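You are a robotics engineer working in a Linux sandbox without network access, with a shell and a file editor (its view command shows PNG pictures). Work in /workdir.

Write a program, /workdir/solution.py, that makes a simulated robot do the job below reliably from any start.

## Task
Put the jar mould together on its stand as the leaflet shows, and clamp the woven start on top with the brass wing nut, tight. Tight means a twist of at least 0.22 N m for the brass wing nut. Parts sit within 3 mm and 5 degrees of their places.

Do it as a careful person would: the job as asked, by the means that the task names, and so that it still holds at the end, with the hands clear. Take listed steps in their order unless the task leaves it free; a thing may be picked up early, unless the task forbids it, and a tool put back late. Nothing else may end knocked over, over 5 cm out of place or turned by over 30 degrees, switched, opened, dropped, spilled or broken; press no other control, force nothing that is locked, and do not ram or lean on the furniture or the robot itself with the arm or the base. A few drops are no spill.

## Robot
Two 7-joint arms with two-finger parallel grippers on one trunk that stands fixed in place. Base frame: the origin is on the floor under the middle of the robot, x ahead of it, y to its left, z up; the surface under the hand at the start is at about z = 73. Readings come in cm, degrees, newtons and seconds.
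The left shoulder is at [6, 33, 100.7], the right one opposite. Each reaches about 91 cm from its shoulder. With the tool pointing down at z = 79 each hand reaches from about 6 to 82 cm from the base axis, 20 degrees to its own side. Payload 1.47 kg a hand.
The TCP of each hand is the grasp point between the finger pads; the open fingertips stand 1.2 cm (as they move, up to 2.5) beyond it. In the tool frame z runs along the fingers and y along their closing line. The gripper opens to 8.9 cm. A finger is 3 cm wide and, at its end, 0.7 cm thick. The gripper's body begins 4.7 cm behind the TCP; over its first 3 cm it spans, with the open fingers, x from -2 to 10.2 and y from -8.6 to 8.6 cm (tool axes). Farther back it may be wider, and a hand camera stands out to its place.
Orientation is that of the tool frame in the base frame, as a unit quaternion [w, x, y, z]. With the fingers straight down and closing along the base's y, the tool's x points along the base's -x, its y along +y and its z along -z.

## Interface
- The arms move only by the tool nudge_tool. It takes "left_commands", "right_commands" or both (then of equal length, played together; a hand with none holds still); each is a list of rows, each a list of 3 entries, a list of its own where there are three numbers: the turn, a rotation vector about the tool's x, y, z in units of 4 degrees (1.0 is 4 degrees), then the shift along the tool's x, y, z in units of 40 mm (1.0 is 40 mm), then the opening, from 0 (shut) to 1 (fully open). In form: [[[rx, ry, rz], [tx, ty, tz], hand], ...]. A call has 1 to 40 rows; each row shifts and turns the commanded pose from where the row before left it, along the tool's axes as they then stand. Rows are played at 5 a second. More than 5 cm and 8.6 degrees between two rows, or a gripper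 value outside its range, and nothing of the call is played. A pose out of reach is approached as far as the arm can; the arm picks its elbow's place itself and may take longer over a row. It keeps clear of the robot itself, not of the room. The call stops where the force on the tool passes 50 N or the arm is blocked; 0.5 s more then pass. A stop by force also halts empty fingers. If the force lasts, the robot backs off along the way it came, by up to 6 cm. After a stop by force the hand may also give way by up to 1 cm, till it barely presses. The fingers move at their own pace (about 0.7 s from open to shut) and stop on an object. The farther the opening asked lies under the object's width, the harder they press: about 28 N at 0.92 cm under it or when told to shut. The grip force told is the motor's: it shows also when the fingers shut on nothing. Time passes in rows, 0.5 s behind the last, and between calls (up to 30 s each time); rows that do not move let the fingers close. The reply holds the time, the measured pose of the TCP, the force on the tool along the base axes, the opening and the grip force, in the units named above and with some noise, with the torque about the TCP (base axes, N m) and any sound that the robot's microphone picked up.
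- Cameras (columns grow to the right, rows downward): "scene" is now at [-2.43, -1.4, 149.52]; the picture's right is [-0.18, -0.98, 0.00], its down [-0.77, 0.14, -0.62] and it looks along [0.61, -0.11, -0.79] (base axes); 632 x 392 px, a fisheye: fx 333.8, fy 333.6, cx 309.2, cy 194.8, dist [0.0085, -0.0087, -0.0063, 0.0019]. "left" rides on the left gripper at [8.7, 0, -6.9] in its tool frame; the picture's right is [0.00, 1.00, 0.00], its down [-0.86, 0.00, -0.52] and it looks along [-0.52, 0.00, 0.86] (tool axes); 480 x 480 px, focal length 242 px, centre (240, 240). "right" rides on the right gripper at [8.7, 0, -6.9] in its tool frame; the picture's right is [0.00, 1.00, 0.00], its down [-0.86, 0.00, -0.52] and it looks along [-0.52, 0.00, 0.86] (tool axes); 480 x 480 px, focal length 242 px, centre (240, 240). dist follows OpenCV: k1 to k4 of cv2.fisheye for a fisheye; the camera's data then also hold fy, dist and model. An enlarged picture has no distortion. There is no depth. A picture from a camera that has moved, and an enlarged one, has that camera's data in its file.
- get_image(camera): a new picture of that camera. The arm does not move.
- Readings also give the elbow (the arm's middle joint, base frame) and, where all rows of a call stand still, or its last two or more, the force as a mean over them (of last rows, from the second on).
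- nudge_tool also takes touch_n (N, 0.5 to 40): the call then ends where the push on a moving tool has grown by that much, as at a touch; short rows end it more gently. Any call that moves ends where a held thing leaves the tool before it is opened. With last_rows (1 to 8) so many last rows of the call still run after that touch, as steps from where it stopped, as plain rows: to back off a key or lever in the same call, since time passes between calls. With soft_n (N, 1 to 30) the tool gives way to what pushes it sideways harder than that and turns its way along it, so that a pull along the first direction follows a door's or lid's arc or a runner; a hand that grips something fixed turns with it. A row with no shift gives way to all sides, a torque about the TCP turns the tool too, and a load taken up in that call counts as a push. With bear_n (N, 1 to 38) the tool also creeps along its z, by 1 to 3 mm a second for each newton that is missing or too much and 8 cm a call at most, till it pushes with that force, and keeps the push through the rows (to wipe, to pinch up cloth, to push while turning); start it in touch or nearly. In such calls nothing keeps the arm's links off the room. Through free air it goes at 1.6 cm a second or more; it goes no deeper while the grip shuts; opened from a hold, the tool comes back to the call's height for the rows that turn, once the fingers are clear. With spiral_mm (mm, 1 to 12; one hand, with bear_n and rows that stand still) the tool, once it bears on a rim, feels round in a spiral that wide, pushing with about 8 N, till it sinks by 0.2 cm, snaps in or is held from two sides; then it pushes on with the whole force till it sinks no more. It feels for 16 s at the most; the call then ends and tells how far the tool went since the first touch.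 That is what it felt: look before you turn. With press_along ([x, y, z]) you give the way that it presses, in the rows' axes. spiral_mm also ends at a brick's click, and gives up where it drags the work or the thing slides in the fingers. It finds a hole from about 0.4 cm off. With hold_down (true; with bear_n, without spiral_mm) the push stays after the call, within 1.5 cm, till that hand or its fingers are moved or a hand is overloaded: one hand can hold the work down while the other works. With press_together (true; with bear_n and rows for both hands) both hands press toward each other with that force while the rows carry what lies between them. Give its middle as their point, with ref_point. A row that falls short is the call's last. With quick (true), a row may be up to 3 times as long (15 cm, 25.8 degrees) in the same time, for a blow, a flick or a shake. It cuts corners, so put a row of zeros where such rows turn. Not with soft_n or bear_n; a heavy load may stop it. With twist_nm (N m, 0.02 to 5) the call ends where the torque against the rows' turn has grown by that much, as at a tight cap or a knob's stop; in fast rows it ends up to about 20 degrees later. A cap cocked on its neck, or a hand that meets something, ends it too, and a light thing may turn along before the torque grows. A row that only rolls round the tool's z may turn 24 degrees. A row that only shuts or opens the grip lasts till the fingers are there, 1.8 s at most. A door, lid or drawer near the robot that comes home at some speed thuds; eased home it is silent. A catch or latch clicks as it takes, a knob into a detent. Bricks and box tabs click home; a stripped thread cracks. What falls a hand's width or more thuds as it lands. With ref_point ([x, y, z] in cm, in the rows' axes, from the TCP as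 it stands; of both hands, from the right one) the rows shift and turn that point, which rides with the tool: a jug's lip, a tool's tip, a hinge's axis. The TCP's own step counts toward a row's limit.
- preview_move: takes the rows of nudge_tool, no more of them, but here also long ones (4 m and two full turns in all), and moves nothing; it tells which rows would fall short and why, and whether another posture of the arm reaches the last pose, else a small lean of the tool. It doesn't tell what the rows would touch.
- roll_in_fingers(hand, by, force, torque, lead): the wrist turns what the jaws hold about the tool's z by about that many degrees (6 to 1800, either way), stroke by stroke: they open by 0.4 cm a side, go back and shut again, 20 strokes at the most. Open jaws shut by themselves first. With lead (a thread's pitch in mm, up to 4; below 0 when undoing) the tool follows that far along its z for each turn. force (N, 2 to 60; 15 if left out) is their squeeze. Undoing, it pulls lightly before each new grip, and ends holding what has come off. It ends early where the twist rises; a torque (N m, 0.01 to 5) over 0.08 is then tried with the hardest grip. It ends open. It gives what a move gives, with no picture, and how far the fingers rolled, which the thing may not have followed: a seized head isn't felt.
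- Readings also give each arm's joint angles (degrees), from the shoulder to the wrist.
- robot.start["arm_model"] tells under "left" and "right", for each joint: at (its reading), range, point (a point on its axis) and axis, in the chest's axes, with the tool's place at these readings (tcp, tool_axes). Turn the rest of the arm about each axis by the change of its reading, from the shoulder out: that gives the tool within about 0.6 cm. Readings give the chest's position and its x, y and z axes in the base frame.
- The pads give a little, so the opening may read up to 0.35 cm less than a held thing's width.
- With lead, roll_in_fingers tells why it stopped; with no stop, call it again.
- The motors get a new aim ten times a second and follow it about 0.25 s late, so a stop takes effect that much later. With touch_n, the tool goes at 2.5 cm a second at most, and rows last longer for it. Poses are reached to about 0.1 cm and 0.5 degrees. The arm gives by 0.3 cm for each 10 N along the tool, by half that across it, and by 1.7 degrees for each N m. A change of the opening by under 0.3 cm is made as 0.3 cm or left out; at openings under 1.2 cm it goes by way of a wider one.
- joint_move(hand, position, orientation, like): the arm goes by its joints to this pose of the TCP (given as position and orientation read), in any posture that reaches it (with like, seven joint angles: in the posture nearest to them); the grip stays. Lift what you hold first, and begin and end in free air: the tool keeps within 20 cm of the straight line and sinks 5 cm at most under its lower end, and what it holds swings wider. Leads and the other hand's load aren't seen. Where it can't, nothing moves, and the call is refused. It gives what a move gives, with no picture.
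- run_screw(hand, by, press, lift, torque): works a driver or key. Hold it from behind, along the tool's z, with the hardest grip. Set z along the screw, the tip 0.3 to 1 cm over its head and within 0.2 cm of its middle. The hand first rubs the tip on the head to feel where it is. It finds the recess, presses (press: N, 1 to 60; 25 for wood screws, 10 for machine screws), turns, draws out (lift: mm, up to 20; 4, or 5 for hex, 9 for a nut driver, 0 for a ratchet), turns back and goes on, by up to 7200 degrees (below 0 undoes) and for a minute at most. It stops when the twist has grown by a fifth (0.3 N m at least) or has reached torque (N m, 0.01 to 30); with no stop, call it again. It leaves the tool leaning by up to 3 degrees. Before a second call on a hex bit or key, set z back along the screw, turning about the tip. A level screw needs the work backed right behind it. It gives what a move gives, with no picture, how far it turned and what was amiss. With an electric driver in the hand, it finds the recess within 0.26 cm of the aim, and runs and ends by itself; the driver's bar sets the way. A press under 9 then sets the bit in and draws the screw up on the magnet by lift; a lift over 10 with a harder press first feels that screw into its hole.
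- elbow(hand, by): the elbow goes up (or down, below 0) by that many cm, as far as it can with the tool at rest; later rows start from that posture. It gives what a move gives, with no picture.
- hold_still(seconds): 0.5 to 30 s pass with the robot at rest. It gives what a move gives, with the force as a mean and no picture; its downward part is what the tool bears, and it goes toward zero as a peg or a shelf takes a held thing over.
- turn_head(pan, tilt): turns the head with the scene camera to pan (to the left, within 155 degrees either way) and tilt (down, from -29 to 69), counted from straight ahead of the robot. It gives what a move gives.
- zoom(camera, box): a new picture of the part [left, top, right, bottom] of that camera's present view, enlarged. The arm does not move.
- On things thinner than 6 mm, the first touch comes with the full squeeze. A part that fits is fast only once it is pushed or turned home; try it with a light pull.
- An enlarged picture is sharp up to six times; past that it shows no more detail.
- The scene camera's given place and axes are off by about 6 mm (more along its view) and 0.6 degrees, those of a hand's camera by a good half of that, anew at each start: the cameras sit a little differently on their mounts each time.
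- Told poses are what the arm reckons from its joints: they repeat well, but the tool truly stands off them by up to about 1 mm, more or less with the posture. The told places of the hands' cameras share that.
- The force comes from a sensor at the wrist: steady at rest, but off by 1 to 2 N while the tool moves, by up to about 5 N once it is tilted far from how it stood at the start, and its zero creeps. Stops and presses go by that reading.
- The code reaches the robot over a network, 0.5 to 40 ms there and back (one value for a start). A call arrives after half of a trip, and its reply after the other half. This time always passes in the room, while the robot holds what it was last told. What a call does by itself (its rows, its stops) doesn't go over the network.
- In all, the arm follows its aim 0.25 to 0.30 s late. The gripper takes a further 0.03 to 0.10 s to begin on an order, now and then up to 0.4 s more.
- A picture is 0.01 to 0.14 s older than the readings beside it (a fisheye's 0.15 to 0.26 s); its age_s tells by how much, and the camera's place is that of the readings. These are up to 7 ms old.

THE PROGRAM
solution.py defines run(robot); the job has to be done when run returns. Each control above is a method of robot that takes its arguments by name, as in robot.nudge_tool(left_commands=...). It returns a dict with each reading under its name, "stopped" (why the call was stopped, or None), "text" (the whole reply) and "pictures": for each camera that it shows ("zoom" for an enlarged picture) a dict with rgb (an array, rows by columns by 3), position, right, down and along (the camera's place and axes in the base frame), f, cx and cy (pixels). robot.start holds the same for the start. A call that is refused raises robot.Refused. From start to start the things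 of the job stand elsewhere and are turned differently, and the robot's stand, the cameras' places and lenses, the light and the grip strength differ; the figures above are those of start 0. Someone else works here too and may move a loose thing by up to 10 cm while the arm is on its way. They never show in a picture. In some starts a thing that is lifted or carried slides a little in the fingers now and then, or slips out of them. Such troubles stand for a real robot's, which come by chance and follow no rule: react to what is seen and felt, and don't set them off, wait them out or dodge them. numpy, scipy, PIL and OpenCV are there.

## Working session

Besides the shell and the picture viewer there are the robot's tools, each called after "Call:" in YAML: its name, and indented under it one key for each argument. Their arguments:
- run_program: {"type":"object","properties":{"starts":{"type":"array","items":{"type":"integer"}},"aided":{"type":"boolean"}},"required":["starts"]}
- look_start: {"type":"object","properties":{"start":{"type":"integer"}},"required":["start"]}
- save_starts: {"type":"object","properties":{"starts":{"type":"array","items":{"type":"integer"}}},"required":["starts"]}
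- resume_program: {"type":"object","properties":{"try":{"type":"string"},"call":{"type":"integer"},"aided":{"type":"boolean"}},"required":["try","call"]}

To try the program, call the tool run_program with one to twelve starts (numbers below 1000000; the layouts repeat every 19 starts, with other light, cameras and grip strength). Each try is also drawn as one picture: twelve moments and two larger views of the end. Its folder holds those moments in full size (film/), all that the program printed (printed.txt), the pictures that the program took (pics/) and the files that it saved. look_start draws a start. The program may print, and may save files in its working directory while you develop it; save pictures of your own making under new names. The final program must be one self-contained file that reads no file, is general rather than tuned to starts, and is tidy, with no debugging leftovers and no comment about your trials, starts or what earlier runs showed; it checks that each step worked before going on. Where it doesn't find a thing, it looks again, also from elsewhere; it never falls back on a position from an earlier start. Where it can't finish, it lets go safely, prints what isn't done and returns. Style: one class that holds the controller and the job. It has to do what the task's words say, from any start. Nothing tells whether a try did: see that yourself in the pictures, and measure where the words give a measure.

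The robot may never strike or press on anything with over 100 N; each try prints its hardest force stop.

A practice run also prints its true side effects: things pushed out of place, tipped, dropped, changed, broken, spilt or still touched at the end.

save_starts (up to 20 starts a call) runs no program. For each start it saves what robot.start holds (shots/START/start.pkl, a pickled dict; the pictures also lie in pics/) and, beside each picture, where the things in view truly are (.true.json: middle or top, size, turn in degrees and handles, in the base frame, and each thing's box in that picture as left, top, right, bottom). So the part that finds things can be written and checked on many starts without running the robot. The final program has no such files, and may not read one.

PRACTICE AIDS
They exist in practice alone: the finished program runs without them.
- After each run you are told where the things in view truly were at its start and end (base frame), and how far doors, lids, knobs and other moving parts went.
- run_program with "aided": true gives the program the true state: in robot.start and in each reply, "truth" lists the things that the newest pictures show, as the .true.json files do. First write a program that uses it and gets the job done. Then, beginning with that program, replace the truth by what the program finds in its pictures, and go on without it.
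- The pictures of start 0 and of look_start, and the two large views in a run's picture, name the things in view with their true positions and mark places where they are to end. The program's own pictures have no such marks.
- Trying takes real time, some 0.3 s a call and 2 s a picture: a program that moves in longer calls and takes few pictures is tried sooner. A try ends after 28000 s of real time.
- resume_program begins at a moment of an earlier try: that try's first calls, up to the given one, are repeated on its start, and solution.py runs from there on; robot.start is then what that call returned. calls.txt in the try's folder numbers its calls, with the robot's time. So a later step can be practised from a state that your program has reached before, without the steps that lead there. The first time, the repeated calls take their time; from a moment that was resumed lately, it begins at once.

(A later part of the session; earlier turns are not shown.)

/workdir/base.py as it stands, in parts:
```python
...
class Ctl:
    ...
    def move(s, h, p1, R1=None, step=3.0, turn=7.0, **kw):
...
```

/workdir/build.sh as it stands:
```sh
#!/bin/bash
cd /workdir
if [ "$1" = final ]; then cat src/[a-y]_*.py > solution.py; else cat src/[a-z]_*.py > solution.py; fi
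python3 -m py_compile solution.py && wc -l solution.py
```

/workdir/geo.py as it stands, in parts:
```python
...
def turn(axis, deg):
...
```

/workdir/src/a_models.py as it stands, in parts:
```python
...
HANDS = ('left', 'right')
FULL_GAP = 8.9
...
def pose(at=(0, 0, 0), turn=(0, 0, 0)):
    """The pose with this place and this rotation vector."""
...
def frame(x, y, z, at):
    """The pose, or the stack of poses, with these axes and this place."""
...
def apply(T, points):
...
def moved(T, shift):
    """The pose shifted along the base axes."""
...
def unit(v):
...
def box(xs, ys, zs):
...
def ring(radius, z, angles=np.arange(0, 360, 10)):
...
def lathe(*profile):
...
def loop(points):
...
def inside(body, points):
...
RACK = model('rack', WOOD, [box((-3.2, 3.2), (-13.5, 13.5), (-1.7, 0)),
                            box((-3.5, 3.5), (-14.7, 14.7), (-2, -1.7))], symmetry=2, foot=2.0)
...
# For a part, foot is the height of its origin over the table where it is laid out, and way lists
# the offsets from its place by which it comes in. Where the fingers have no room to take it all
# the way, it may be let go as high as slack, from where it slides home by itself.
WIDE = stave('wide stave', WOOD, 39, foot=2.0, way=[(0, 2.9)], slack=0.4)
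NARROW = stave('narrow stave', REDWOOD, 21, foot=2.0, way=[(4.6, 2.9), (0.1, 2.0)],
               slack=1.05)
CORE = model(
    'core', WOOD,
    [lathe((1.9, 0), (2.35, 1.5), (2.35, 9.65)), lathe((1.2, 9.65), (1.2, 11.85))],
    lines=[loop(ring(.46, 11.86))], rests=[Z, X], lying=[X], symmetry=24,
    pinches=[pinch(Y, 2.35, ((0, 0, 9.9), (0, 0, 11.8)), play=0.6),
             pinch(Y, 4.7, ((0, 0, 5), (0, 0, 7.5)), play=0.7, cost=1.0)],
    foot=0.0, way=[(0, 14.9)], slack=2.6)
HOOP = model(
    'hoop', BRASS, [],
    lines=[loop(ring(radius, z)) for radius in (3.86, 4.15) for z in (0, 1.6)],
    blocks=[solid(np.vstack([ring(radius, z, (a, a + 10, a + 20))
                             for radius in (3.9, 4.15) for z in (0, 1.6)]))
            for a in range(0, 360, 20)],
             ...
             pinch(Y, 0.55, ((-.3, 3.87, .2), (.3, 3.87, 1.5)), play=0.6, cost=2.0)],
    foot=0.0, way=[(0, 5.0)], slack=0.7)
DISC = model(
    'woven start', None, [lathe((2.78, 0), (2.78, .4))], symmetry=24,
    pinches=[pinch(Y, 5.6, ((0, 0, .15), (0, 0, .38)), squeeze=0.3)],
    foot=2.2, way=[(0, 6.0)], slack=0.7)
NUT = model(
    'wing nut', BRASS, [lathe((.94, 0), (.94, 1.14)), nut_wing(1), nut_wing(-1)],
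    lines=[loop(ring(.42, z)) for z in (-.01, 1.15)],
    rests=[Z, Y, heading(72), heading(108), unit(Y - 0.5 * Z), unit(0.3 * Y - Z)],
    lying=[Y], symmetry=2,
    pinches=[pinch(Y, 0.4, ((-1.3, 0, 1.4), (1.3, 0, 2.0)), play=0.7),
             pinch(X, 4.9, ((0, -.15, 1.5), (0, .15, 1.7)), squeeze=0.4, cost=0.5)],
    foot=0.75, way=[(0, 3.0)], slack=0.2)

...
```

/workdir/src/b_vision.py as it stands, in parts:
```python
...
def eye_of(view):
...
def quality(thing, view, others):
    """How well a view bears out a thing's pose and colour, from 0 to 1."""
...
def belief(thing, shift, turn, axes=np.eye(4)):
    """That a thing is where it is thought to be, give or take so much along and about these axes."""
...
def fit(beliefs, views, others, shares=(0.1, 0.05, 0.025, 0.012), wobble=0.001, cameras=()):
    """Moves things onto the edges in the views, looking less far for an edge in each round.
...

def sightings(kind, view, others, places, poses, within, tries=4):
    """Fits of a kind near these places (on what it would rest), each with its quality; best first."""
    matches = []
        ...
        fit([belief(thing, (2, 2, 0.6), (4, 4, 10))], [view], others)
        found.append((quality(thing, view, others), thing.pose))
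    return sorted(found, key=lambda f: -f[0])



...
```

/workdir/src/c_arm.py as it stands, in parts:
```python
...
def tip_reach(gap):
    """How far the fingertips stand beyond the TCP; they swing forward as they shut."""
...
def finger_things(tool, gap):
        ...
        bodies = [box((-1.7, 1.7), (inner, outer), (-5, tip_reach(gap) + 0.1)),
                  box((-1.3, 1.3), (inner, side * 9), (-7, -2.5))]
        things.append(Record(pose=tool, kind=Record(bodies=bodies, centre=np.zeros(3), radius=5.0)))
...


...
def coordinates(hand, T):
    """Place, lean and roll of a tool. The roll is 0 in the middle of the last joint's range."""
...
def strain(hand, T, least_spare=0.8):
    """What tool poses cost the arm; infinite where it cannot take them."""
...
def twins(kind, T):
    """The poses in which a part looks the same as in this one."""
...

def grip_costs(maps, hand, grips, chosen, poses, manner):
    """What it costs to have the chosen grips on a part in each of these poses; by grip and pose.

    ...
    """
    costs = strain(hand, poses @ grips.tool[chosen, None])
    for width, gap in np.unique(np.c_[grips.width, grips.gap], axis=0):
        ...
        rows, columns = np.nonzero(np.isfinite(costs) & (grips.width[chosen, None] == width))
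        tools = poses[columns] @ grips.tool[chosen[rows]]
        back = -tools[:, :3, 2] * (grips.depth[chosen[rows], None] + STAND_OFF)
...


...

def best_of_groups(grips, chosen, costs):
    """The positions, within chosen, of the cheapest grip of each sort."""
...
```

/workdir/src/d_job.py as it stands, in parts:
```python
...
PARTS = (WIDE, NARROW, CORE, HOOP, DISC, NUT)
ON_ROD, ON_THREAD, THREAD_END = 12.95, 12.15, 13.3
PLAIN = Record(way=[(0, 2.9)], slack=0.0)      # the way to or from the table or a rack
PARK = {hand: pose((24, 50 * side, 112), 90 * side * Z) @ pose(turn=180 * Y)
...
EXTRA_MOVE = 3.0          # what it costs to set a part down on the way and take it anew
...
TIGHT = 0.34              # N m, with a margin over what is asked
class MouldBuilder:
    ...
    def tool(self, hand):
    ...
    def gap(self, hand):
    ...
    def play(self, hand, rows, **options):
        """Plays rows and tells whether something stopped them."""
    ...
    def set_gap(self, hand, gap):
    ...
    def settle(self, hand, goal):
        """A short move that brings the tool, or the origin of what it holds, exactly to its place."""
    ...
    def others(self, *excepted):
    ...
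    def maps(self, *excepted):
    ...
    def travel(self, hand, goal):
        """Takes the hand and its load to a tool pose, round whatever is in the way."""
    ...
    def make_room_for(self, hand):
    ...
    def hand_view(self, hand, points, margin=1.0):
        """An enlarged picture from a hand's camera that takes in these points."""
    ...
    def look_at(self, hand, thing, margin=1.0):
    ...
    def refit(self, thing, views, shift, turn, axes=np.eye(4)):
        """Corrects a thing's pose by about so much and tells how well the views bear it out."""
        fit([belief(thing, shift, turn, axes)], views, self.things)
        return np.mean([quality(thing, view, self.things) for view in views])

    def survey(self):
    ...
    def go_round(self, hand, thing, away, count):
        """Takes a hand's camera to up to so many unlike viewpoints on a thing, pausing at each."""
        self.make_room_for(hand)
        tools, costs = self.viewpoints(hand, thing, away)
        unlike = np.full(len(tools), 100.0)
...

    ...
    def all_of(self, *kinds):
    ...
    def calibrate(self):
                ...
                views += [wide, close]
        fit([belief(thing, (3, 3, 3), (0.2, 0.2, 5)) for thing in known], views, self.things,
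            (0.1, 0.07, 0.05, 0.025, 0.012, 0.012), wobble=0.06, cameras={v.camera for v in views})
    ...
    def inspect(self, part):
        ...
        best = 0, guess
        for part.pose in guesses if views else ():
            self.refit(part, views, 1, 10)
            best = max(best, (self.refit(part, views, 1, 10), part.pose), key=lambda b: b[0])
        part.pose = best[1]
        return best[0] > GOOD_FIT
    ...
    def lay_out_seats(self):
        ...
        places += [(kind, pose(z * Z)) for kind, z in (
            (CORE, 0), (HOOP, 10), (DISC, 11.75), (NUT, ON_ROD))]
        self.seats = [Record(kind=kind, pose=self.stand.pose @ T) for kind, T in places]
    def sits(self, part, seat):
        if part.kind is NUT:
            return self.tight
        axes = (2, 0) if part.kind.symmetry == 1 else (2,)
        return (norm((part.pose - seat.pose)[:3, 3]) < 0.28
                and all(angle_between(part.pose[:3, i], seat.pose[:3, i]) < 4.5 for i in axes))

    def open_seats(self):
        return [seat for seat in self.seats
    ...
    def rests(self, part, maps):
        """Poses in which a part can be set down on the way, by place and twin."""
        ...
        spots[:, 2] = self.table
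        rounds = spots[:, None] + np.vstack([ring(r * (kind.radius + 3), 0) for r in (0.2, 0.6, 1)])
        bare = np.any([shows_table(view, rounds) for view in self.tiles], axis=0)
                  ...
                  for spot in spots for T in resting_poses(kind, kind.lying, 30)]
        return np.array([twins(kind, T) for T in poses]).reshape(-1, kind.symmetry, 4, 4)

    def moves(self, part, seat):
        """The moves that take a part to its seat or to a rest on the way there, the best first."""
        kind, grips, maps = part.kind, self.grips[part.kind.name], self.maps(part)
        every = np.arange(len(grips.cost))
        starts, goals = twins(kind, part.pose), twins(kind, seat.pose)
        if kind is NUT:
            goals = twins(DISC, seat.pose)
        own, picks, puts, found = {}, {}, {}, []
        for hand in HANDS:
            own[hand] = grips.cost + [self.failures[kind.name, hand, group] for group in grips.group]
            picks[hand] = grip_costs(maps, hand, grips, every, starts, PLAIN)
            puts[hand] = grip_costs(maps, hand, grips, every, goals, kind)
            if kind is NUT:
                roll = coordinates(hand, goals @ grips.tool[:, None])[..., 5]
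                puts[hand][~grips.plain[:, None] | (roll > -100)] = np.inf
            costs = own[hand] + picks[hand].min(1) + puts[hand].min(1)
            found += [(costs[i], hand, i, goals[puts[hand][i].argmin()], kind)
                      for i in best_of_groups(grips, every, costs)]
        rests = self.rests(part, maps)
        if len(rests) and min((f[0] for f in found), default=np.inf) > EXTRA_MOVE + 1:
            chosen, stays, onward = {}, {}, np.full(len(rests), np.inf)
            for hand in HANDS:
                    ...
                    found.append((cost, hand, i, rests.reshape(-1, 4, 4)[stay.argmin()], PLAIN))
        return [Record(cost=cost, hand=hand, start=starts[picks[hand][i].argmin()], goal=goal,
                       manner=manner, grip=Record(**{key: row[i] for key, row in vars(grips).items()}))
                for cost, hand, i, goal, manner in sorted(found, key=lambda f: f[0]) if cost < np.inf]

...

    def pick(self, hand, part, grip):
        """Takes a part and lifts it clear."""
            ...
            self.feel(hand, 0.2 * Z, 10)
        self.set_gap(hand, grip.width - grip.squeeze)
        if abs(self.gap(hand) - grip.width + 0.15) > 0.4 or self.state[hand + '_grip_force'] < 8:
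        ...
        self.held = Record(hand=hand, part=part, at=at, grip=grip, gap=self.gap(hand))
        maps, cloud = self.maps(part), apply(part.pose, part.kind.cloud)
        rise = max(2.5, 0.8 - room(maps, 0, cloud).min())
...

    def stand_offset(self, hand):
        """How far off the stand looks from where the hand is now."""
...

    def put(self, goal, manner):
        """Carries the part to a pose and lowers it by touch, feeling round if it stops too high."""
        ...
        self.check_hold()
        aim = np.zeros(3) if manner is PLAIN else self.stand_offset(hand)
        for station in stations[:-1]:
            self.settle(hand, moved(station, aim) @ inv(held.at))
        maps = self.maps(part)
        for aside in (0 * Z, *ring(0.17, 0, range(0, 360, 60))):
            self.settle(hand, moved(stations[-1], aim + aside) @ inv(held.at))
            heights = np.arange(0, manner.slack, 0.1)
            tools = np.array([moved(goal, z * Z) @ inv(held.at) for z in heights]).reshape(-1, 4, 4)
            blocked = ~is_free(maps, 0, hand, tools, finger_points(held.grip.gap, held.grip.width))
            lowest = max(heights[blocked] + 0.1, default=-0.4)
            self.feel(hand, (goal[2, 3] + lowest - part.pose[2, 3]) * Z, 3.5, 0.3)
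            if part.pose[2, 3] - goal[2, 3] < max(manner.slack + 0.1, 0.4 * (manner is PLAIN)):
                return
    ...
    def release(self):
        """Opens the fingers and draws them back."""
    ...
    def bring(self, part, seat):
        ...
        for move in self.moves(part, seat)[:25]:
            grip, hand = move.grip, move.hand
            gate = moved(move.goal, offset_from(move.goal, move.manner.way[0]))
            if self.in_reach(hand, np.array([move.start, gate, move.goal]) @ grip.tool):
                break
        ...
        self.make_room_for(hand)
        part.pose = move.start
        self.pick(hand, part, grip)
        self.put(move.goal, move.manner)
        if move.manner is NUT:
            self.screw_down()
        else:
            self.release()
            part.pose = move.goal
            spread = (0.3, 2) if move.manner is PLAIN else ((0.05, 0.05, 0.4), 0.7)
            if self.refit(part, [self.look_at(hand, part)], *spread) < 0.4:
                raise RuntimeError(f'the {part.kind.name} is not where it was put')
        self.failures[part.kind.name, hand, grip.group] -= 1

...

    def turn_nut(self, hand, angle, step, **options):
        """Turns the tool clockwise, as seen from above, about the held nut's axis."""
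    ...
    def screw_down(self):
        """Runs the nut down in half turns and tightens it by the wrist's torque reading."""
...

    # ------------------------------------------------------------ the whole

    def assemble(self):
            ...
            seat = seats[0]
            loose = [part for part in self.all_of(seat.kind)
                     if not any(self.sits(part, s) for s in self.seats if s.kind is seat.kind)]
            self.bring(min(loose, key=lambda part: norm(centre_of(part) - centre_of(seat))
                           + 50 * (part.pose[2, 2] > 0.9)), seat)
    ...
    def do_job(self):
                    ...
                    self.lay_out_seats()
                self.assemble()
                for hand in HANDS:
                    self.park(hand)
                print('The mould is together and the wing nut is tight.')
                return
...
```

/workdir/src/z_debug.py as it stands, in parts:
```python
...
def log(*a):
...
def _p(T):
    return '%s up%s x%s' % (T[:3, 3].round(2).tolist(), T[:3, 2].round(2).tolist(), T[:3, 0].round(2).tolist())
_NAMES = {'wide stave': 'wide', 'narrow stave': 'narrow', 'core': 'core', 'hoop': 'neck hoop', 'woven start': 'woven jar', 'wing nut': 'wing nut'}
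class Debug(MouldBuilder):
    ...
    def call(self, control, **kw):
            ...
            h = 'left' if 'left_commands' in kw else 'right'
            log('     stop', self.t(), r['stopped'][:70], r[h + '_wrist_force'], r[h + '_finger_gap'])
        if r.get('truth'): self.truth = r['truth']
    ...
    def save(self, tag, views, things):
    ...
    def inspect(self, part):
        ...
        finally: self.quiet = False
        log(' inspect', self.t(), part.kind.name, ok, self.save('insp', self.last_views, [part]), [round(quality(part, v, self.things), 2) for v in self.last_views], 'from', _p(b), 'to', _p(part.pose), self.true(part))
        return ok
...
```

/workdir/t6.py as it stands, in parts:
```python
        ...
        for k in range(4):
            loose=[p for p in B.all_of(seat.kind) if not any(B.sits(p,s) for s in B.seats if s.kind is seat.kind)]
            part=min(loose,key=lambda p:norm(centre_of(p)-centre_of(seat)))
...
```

```bash
cd /workdir; python3 - <<'EOF'
p='/workdir/src/a_models.py'; s=open(p).read()
s=s.replace("""    'woven start', None, [lathe((2.78, 0), (2.78, .4))], symmetry=24,
""","""    'woven start', None, [], lines=[loop(ring(radius, .3)) for radius in (2.74, .48)],
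    blocks=[lathe((2.6, 0), (2.78, .3))], symmetry=24,
""")
s=s.replace("way=[(0, 2.9)], slack=0.4)","way=[(0, 2.9)], slack=0.4, caught=0.9)")
s=s.replace("slack=1.05)","slack=0.9, caught=1.1)").replace("slack=2.6)","slack=2.6, caught=6.0)")
s=s.replace("way=[(0, 5.0)], slack=0.7)","way=[(0, 5.0)], slack=0.7, caught=1.1)").replace("way=[(0, 6.0)], slack=0.7)","way=[(0, 6.6)], slack=0.7, caught=0.9)").replace("slack=0.2)","slack=0.0, caught=0.17)")
s=s.replace("""# the offsets from its place by which it comes in. Where the fingers have no room to take it all
# the way, it may be let go as high as slack, from where it slides home by itself.""","""# the offsets (outward, upward) from its place by which it comes in. The fingers need room for it
# down to the height slack. Below the height caught it is guided, and slides home when let go.""")
open(p,'w').write(s)

p='/workdir/src/c_arm.py'; s=open(p).read()
s=s.replace("box((-1.3, 1.3), (inner, side * 9), (-7, -2.5))]","box((-1.3, 1.3), (inner, side * 9), (-7, -2.5)),\n                  box((-2, 3.3), (0, side * 9), (-9, -4.6))]")
open(p,'w').write(s)

p='/workdir/src/b_vision.py'; s=open(p).read()
s=s.replace("""        found.append((quality(thing, view, others), thing.pose))
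""","""        if not any(overlap(thing, other) for other in others):
            found.append((quality(thing, view, others), thing.pose))
""")
s=s.replace('''def sightings(''','''def overlap(thing, other):
    """Whether two things would be in the same place."""
    points = apply(inv(other.pose) @ thing.pose, (thing.kind.cloud + thing.kind.centre) / 2)
    return (np.any([inside(body, points) for body in other.kind.bodies], axis=0).mean() > 0.5
            and thing.kind is not RACK)


def sightings(''')
open(p,'w').write(s)

p='/workdir/src/d_job.py'; s=open(p).read()
s=s.replace("PLAIN = Record(way=[(0, 2.9)], slack=0.0) ","PLAIN = Record(way=[(0, 2.9)], slack=0.0, caught=0.9) ")
s=s.replace("ON_ROD, ON_THREAD, THREAD_END = 12.95, 12.15, 13.3\n","")
s=s.replace("(NUT, ON_ROD)","(NUT, 12.95)")
s=s.replace("belief(thing, (3, 3, 3), (0.2, 0.2, 5)) for thing in known]","belief(thing, (3, 3, 0.3), (0.2, 0.2, 5)) for thing in known]")
s=s.replace("""        fit([belief(thing, shift, turn, axes)], views, self.things)
        return np.mean([quality(thing, view, self.things) for view in views])
""","""        prior, results = belief(thing, shift, turn, axes), []
        for first in range(3):
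            thing.pose = prior.pose
            fit([prior], views, self.things, (0.1, 0.05, 0.025, 0.012, 0.012)[first:])
            results.append((np.mean([quality(thing, view, self.things) for view in views]), thing.pose))
        goodness, thing.pose = max(results, key=lambda result: result[0])
        return goodness
""")
s=s.replace("""        for part.pose in guesses if views else ():
            self.refit(part, views, 1, 10)
            best = max(best, (self.refit(part, views, 1, 10), part.pose), key=lambda b: b[0])
""","""        for part.pose in guesses if views else ():
            fit([belief(part, 1, 10)], views, self.things, (0.15, 0.1, 0.05))
            best = max(best, (self.refit(part, views, 1, 10), part.pose), key=lambda b: b[0])
""")
a=s.index("    def stand_offset("); b=s.index("    def put(")
s=s[:a]+'''    def seeming_offset(self, hand, point):
        """How far off a point on the stand looks from where the hand is, by the stand and the mould."""
        view = self.hand_view(hand, point + np.vstack([ring(3.5, 0), 1.5 * Z]), 0.5)
        told = eye_of(view)
        seated = [part for part in self.all_of(WIDE, NARROW, CORE, HOOP) if self.is_seated(part)]
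        fit([belief(self.stand, 0.001, 0.001)] + [belief(part, (0.1, 0.1, 0.03), 0.5) for part in seated],
            [view], self.things, (0.025, 0.012, 0.006, 0.006), wobble=0.1)
        return apply(told @ inv(eye_of(view)), point) - point

'''+s[b:]
s=s.replace("""        aim = np.zeros(3) if manner is PLAIN else self.stand_offset(hand)
        for station in stations[:-1]:
            self.settle(hand, moved(station, aim) @ inv(held.at))
""","""        if manner is not PLAIN:
            landmark = goal[:3, 3] + (13 * Z if manner is CORE else 0)
            offset = self.seeming_offset(hand, landmark)
            goal, *stations = (moved(T, offset) for T in (goal, *stations))
        for station in stations[:-1]:
            self.settle(hand, station @ inv(held.at))
""")
s=s.replace("moved(stations[-1], aim + aside)","moved(stations[-1], aside)")
s=s.replace("tools = np.array([moved(goal, z * Z) @ inv(held.at) for z in heights]).reshape(-1, 4, 4)","tools = np.array([moved(goal, z * Z) @ inv(held.at) for z in heights])").replace("np.arange(0, manner.slack, 0.1)","np.arange(0, manner.slack + 0.05, 0.1)")
s=s.replace("lowest = max(heights[blocked] + 0.1, default=-0.4)","lowest = max(heights[blocked & (heights > 0.15)], default=-0.4)")
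s=s.replace("max(manner.slack + 0.1, 0.4 * (manner is PLAIN)):","manner.caught:")
s=s.replace("""            grip, hand = move.grip, move.hand
""","""            grip, hand = move.grip, move.hand
            self.make_room_for(hand)
""").replace("""        self.make_room_for(hand)
        part.pose = move.start""","""        part.pose = move.start""")
s=s.replace("""        if move.manner is NUT:
            self.screw_down()
        else:
            self.release()
            part.pose = move.goal
            spread = (0.3, 2) if move.manner is PLAIN else ((0.05, 0.05, 0.4), 0.7)
            if self.refit(part, [self.look_at(hand, part)], *spread) < 0.4:
                raise RuntimeError(f'the {part.kind.name} is not where it was put')
""","""        if move.manner is NUT:
            self.turn_nut(hand, ref_point=self.held.at[:3, 3].tolist())
        self.release()
        if move.manner is not NUT:
            part.pose = move.goal
        spread = (0.3, 2) if move.manner is PLAIN else ((0.1, 0.1, 0.3), 0.7)
        if self.refit(part, [self.look_at(hand, part)], *spread) < 0.4:
            raise RuntimeError(f'the {part.kind.name} is not where it was put')
""")
a=s.index("    def turn_nut("); b=s.index("    # ------------------------------------------------------------ the whole")
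s=s[:a]+'''    def roll(self, hand, angle, step, **options):
        """Rolls the tool about its own axis; a positive angle tightens a nut."""
        count = int(np.ceil(abs(angle) / step))
        row = [[0, 0, angle / count / 4], [0, 0, 0], self.gaps[hand] / FULL_GAP]
        return self.play(hand, [row] * count, **options)

    def turn_nut(self, hand, **options):
        """Turns the held nut as far as the wrist can, under a light push; tells whether it bound."""
        angle = 120 - coordinates(hand, self.tool(hand))[5]
        return self.roll(hand, angle, 10, bear_n=3, twist_nm=0.1, **options)

    def twist(self, hand):
        self.play(hand, [[[0, 0, 0], [0, 0, 0], self.gaps[hand] / FULL_GAP]] * 3)
        return self.state[hand + '_wrist_torque'][2]

    def wing_grasp(self, hand, nut, centre):
        """The upright tool pose on the nut's wings from which the wrist can make half a turn."""
        along = unit(nut.pose[:3, 0] * (1, 1, 0))
        at = np.append(centre[:2], nut.pose[2, 3] + 1.35 + tip_reach(0.4))
        tools = np.array([frame(x, np.cross(-Z, x), -Z, at) for x in (along, -along)])
        return tools[abs(coordinates(hand, tools)[:, 5] + 60).argmin()]

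    def tighten(self):
        """Runs the nut down in half turns and tightens it by the wrist's torque reading."""
        nut, = self.all_of(NUT)
        centre = self.stand.pose[:3, 3]
        hand = min(HANDS, key=lambda hand: strain(hand, self.wing_grasp(hand, nut, centre))
                   + 0.01 * norm(self.tool(hand)[:3, 3] - centre))
        self.make_room_for(hand)
        self.set_gap(hand, 5.9)
        self.travel(hand, moved(self.wing_grasp(hand, nut, centre), 2.5 * Z))
        if self.refit(nut, [self.look_at(hand, nut)], 0.2, (0.3, 0.3, 15)) < 0.4:
            self.things = self.others(nut)
            raise RuntimeError('the wing nut is not on the rod')
        centre, top = nut.pose[:3, 3], nut.pose[2, 3]
        grip = Record(gap=2.5, depth=1.0)
        for stroke in range(24):
            self.settle(hand, self.wing_grasp(hand, nut, centre))
            zero = self.twist(hand)
            self.grasp(hand, nut, grip, 0.4, 0)
            if self.turn_nut(hand):
                for step in range(15):
                    twist = self.twist(hand) - zero
                    self.tight = twist > TIGHT
                    if self.tight or twist < 0.012 * step:
                        break
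                    self.roll(hand, 3, 1.5)
            if self.tight:
                return self.release()
            if stroke > 5 and top - nut.pose[2, 3] < 0.03 * stroke:
                self.release()
                raise RuntimeError('the wing nut does not take the thread')
            self.held = None
            self.set_gap(hand, 5.9)
            self.roll(hand, -180, 20)
        raise RuntimeError('the wing nut does not come tight')

'''+s[b:]
a=s.index("        self.set_gap(hand, grip.width - grip.squeeze)"); b=s.index("        maps, cloud = self.maps(part)")
s=s[:a]+"        self.grasp(hand, part, grip, grip.width, grip.width - grip.squeeze)\n        self.held.at[1, 3] = inv(grip.tool)[1, 3]\n"+s[b:]
s=s.replace('''    def pick(self''','''    def grasp(self, hand, part, grip, width, aim):
        self.set_gap(hand, aim)
        if not -0.25 < self.gap(hand) - width < 0.3 or self.state[hand + '_grip_force'] < 8:
            raise RuntimeError(f'the fingers did not get the {part.kind.name}')
        self.held = Record(hand=hand, part=part, grip=grip, gap=self.gap(hand),
                           at=inv(self.tool(hand)) @ part.pose)

    def pick(self''')
s=s.replace("""        if part.kind is NUT:
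            return self.tight
        axes = (2, 0) if part.kind.symmetry == 1 else (2,)
        return (norm((part.pose - seat.pose)[:3, 3]) < 0.28
""","""        off = (part.pose - seat.pose)[:3, 3]
        if part.kind is NUT:
            return norm(off[:2]) < 0.5 and -1.2 < off[2] < 0.4 and part.pose[2, 2] > 0.99
        axes = (2, 0) if part.kind.symmetry == 1 else (2,)
        return (part.kind is seat.kind and norm(off) < 0.3
""")
s=s.replace('''    def open_seats(self''','''    def is_seated(self, part):
        return any(self.sits(part, seat) for seat in self.seats if seat.kind is part.kind)

    def open_seats(self''').replace("part.kind is seat.kind and norm(off) < 0.3","norm(off) < 0.3")
s=s.replace("""            loose = [part for part in self.all_of(seat.kind)
                     if not any(self.sits(part, s) for s in self.seats if s.kind is seat.kind)]
""","""            loose = [part for part in self.all_of(seat.kind) if not self.is_seated(part)]
""")
s=s.replace("""                self.assemble()
""","""                self.assemble()
                if not self.tight:
                    self.tighten()
""")
a=s.index("            chosen, stays, onward"); b=s.index("        return [Record(cost=cost")
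s=s[:a]+'''            stays = {hand: grip_costs(maps, hand, grips, rests.reshape(-1, 4, 4), PLAIN)
                     .reshape(-1, *rests.shape[:2]) for hand in HANDS}
            onward = np.full(len(rests), np.inf)
            for hand in HANDS * 2:
                stay = stays[hand].min(2)
                ends = own[hand] + np.minimum(puts[hand].min(1), (stay + onward).min(1))
                onward = np.minimum(onward, EXTRA_MOVE + (ends[:, None] + stay).min(0))
            for hand in HANDS:
                offer(hand, (stays[hand] + onward[:, None]).reshape(len(grips.cost), -1),
                      rests.reshape(-1, 4, 4), PLAIN)
'''+s[b:]
s=s.replace("""            costs = own[hand] + picks[hand].min(1) + puts[hand].min(1)
            found += [(costs[i], hand, i, goals[puts[hand][i].argmin()], kind)
                      for i in best_of_groups(grips, every, costs)]
""","""            offer(hand, puts[hand], goals, kind)
""").replace("""        own, picks, puts, found = {}, {}, {}, []
""","""        own, picks, puts, found = {}, {}, {}, []

        def offer(hand, ends, poses, manner):
            costs = own[hand] + picks[hand].min(1) + ends.min(1)
            found.extend((costs[i], hand, i, poses[ends[i].argmin()], manner)
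                         for i in best_of_groups(grips, costs))

""").replace("        every = np.arange(len(grips.cost))\n","").replace("grips, every, ","grips, ").replace(" for cost, hand, i, goal, manner in sorted(found, key=lambda f: f[0]) if cost < np.inf]"," for cost, hand, i, goal, manner in sorted(found, key=lambda f: f[0])]")
s=s.replace("return np.array([twins(kind, T) for T in poses]).reshape(-1, kind.symmetry, 4, 4)","return np.array([twins(kind, T)[::1 + kind.symmetry // 12] for T in poses])")
open(p,'w').write(s)

p='/workdir/src/c_arm.py'; s=open(p).read()
s=s.replace("def grip_costs(maps, hand, grips, chosen, poses, manner):","def grip_costs(maps, hand, grips, poses, manner):").replace("the chosen grips on","each grip on").replace("[chosen, None]","[:, None]").replace("chosen[rows]","rows")
a=s.index("def best_of_groups(")
s=s[:a]+'''def best_of_groups(grips, costs):
    """Which grip of each sort is the cheapest."""
    order = np.argsort(costs)
    order = order[np.isfinite(costs[order])]
    return order[np.unique(grips.group[order], return_index=True)[1]]

'''
open(p,'w').write(s)
p='/workdir/src/z_debug.py'; s=open(p).read()
a=s.index("    def stand_offset"); b=s.index("    def moves(")
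s=s[:a]+'''    def seeming_offset(self, hand, point):
        d = super().seeming_offset(hand, point); log('   offset', d.round(2), self.save('stand', self.last_views[-1:], [self.stand] + [p for p in self.all_of(*PARTS) if self.is_seated(p)])); return d
'''+s[b:]
s=s.replace("log('     stop', self.t(), r['stopped'][:70], r[h + '_wrist_force'], r[h + '_finger_gap'])","log('     stop', self.t(), r['stopped'][11:60].replace(' hand): the force on the tool', ''), r[h + '_finger_gap'], self.held.part.pose[:3, 3].round(2) if self.held else r[h + '_position'])")
s=s.replace("""    return '%s up%s x%s' % (T[:3, 3].round(2).tolist(), T[:3, 2].round(2).tolist(), T[:3, 0].round(2).tolist())""","""    f = lambda v, n: ','.join('%g' % (round(x, n) + 0) for x in v)
    return '(%s) ' % f(T[:3, 3], 2) + ('yaw%.0f' % np.degrees(np.arctan2(T[1, 0], T[0, 0])) if T[2, 2] > .998 else 'z(%s) x(%s)' % (f(T[:3, 2], 2), f(T[:3, 0], 2)))""")
s=s.replace("[round(quality(part, v, self.things), 2) for","[round(float(quality(part, v, self.things)), 2) for")
open(p,'w').write(s)
EOF
./build.sh; export OMP_NUM_THREADS=1 OPENBLAS_NUM_THREADS=1; sed -i 's/if not any(B.sits(p,s) for s in B.seats if s.kind is seat.kind)/if not B.is_seated(p)/' t6.py; (python3 t6.py 7 9 12 > v/o1.txt 2>&1 &  python3 t6.py 14 16 1 > v/o2.txt 2>&1; wait); cat v/o1.txt v/o2.txt; python3 t3.py 19 22 26 34 | cut -c1-8,18-300
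```

```text
1643 solution.py
7 12 4 wid:r-50=0.9 wid:r-100=2.2 wid:l1100=2.0 nar:r-49=1.7 nar:r-50=1.7 nar:r50=1.5 cor:r100=2.3 hoo:r50=1.1 wov:r0=0.5 win:r850*=9.2 win:r0=0.1
9 20 5 wid:r0=0.7 wid:r1=0.7 wid:l0=0.5 nar:r-49=1.7 nar:r-50=1.5 nar:r50=1.5 cor:r0=0.8 hoo:r0=0.8 wov:r0=0.5 win:r550*=12.6 win:r850*=9.0 win:r0=0.1
12 13 4 wid:l0=0.8 wid:r1=0.5 wid:l0=0.5 nar:r-49=1.7 nar:r-50=1.5 nar:r50=1.5 cor:r0=0.8 hoo:l0=0.8 wov:r0=0.5 win:r711*=9.5 win:l0=0.1
14 17 6 wid:l0=0.8 wid:l1=0.6 wid:l0=0.5 nar:r-49=1.7 nar:r-50=1.5 nar:r50=1.5 cor:r0=0.8 hoo:l0=0.8 wov:r0=0.5 win:r711*=9.3 win:r0=0.1
16 13 5 wid:r1050=1.7 wid:l-99=2.3 wid:l1050=1.1 nar:r-49=1.7 nar:r50=1.7 nar:r50=1.5 cor:r0=0.8 hoo:r0=0.8 wov:r0=0.5 win:r711*=9.3 win:r0=0.1
1 8 3 wid:l100=2.6 wid:l1050*=6.1 wid:l-99=2.0 wid:l1050=1.1 nar:r-49=2.0 nar:r100=2.5 nar:r50=1.9 cor:r100=1.8 hoo:r0=1.0 wov:r0=1.0 win:r0=0.7
19 12 st1/1 nar 0.95/1.1/3 nar 0.97/1.1/1 nar 0.96/1.1/1 rac 0.94/1.1/1 wid 0.94/1.5/1 wid 0.88/1.8/3 wid 0.74/2.1/8 rac 0.96/1.4/1 lea 0.90 [24.  9.] cor 0.93/1.3/2 hoo 0.95/1.3/2 wov 0.87/0.9/5 boa 0.87/1.1/2
22 10 st9/1 nar 0.90/1.7/4 nar 0.97/1.2/1 nar 0.96/1.1/1 rac 0.97/1.1/3 wid 0.88/1.2/1 wid 0.86/1.2/3 wid 0.83/1.6/4 rac 0.95/1.0/2 lea 0.98 [ 26. -15.] cor 0.91/1.1/1 hoo 0.96/1.0/5 wov 0.57/1.3/3 boa 0.92/1.0/1
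26 11 st3/1 nar 0.98/2.5/1 nar 0.96/2.4/1 nar 0.93/2.4/1 rac 0.95/2.4/1 wid 0.96/2.5/1 wid 0.91/2.5/1 wid 0.87/2.2/2 rac 0.99/2.4/1 lea 0.86 [28. -8.] cor 0.96/2.9/2 hoo 0.97/2.2/1 wov 0.49/1.9/4 boa 0.92/2.2/2
34 12 st3/1 nar 0.98/1.2/1 nar 0.97/1.3/1 nar 0.93/1.3/1 rac 0.97/1.1/3 wid 0.95/1.2/1 wid 0.84/1.3/1 wid 0.80/1.4/3 rac 0.96/1.1/2 lea 0.99 [28. -1.] cor 0.96/1.7/1 hoo 0.92/1.0/1 wov 0.80/1.1/5 boa 0.96/1.2/4
```

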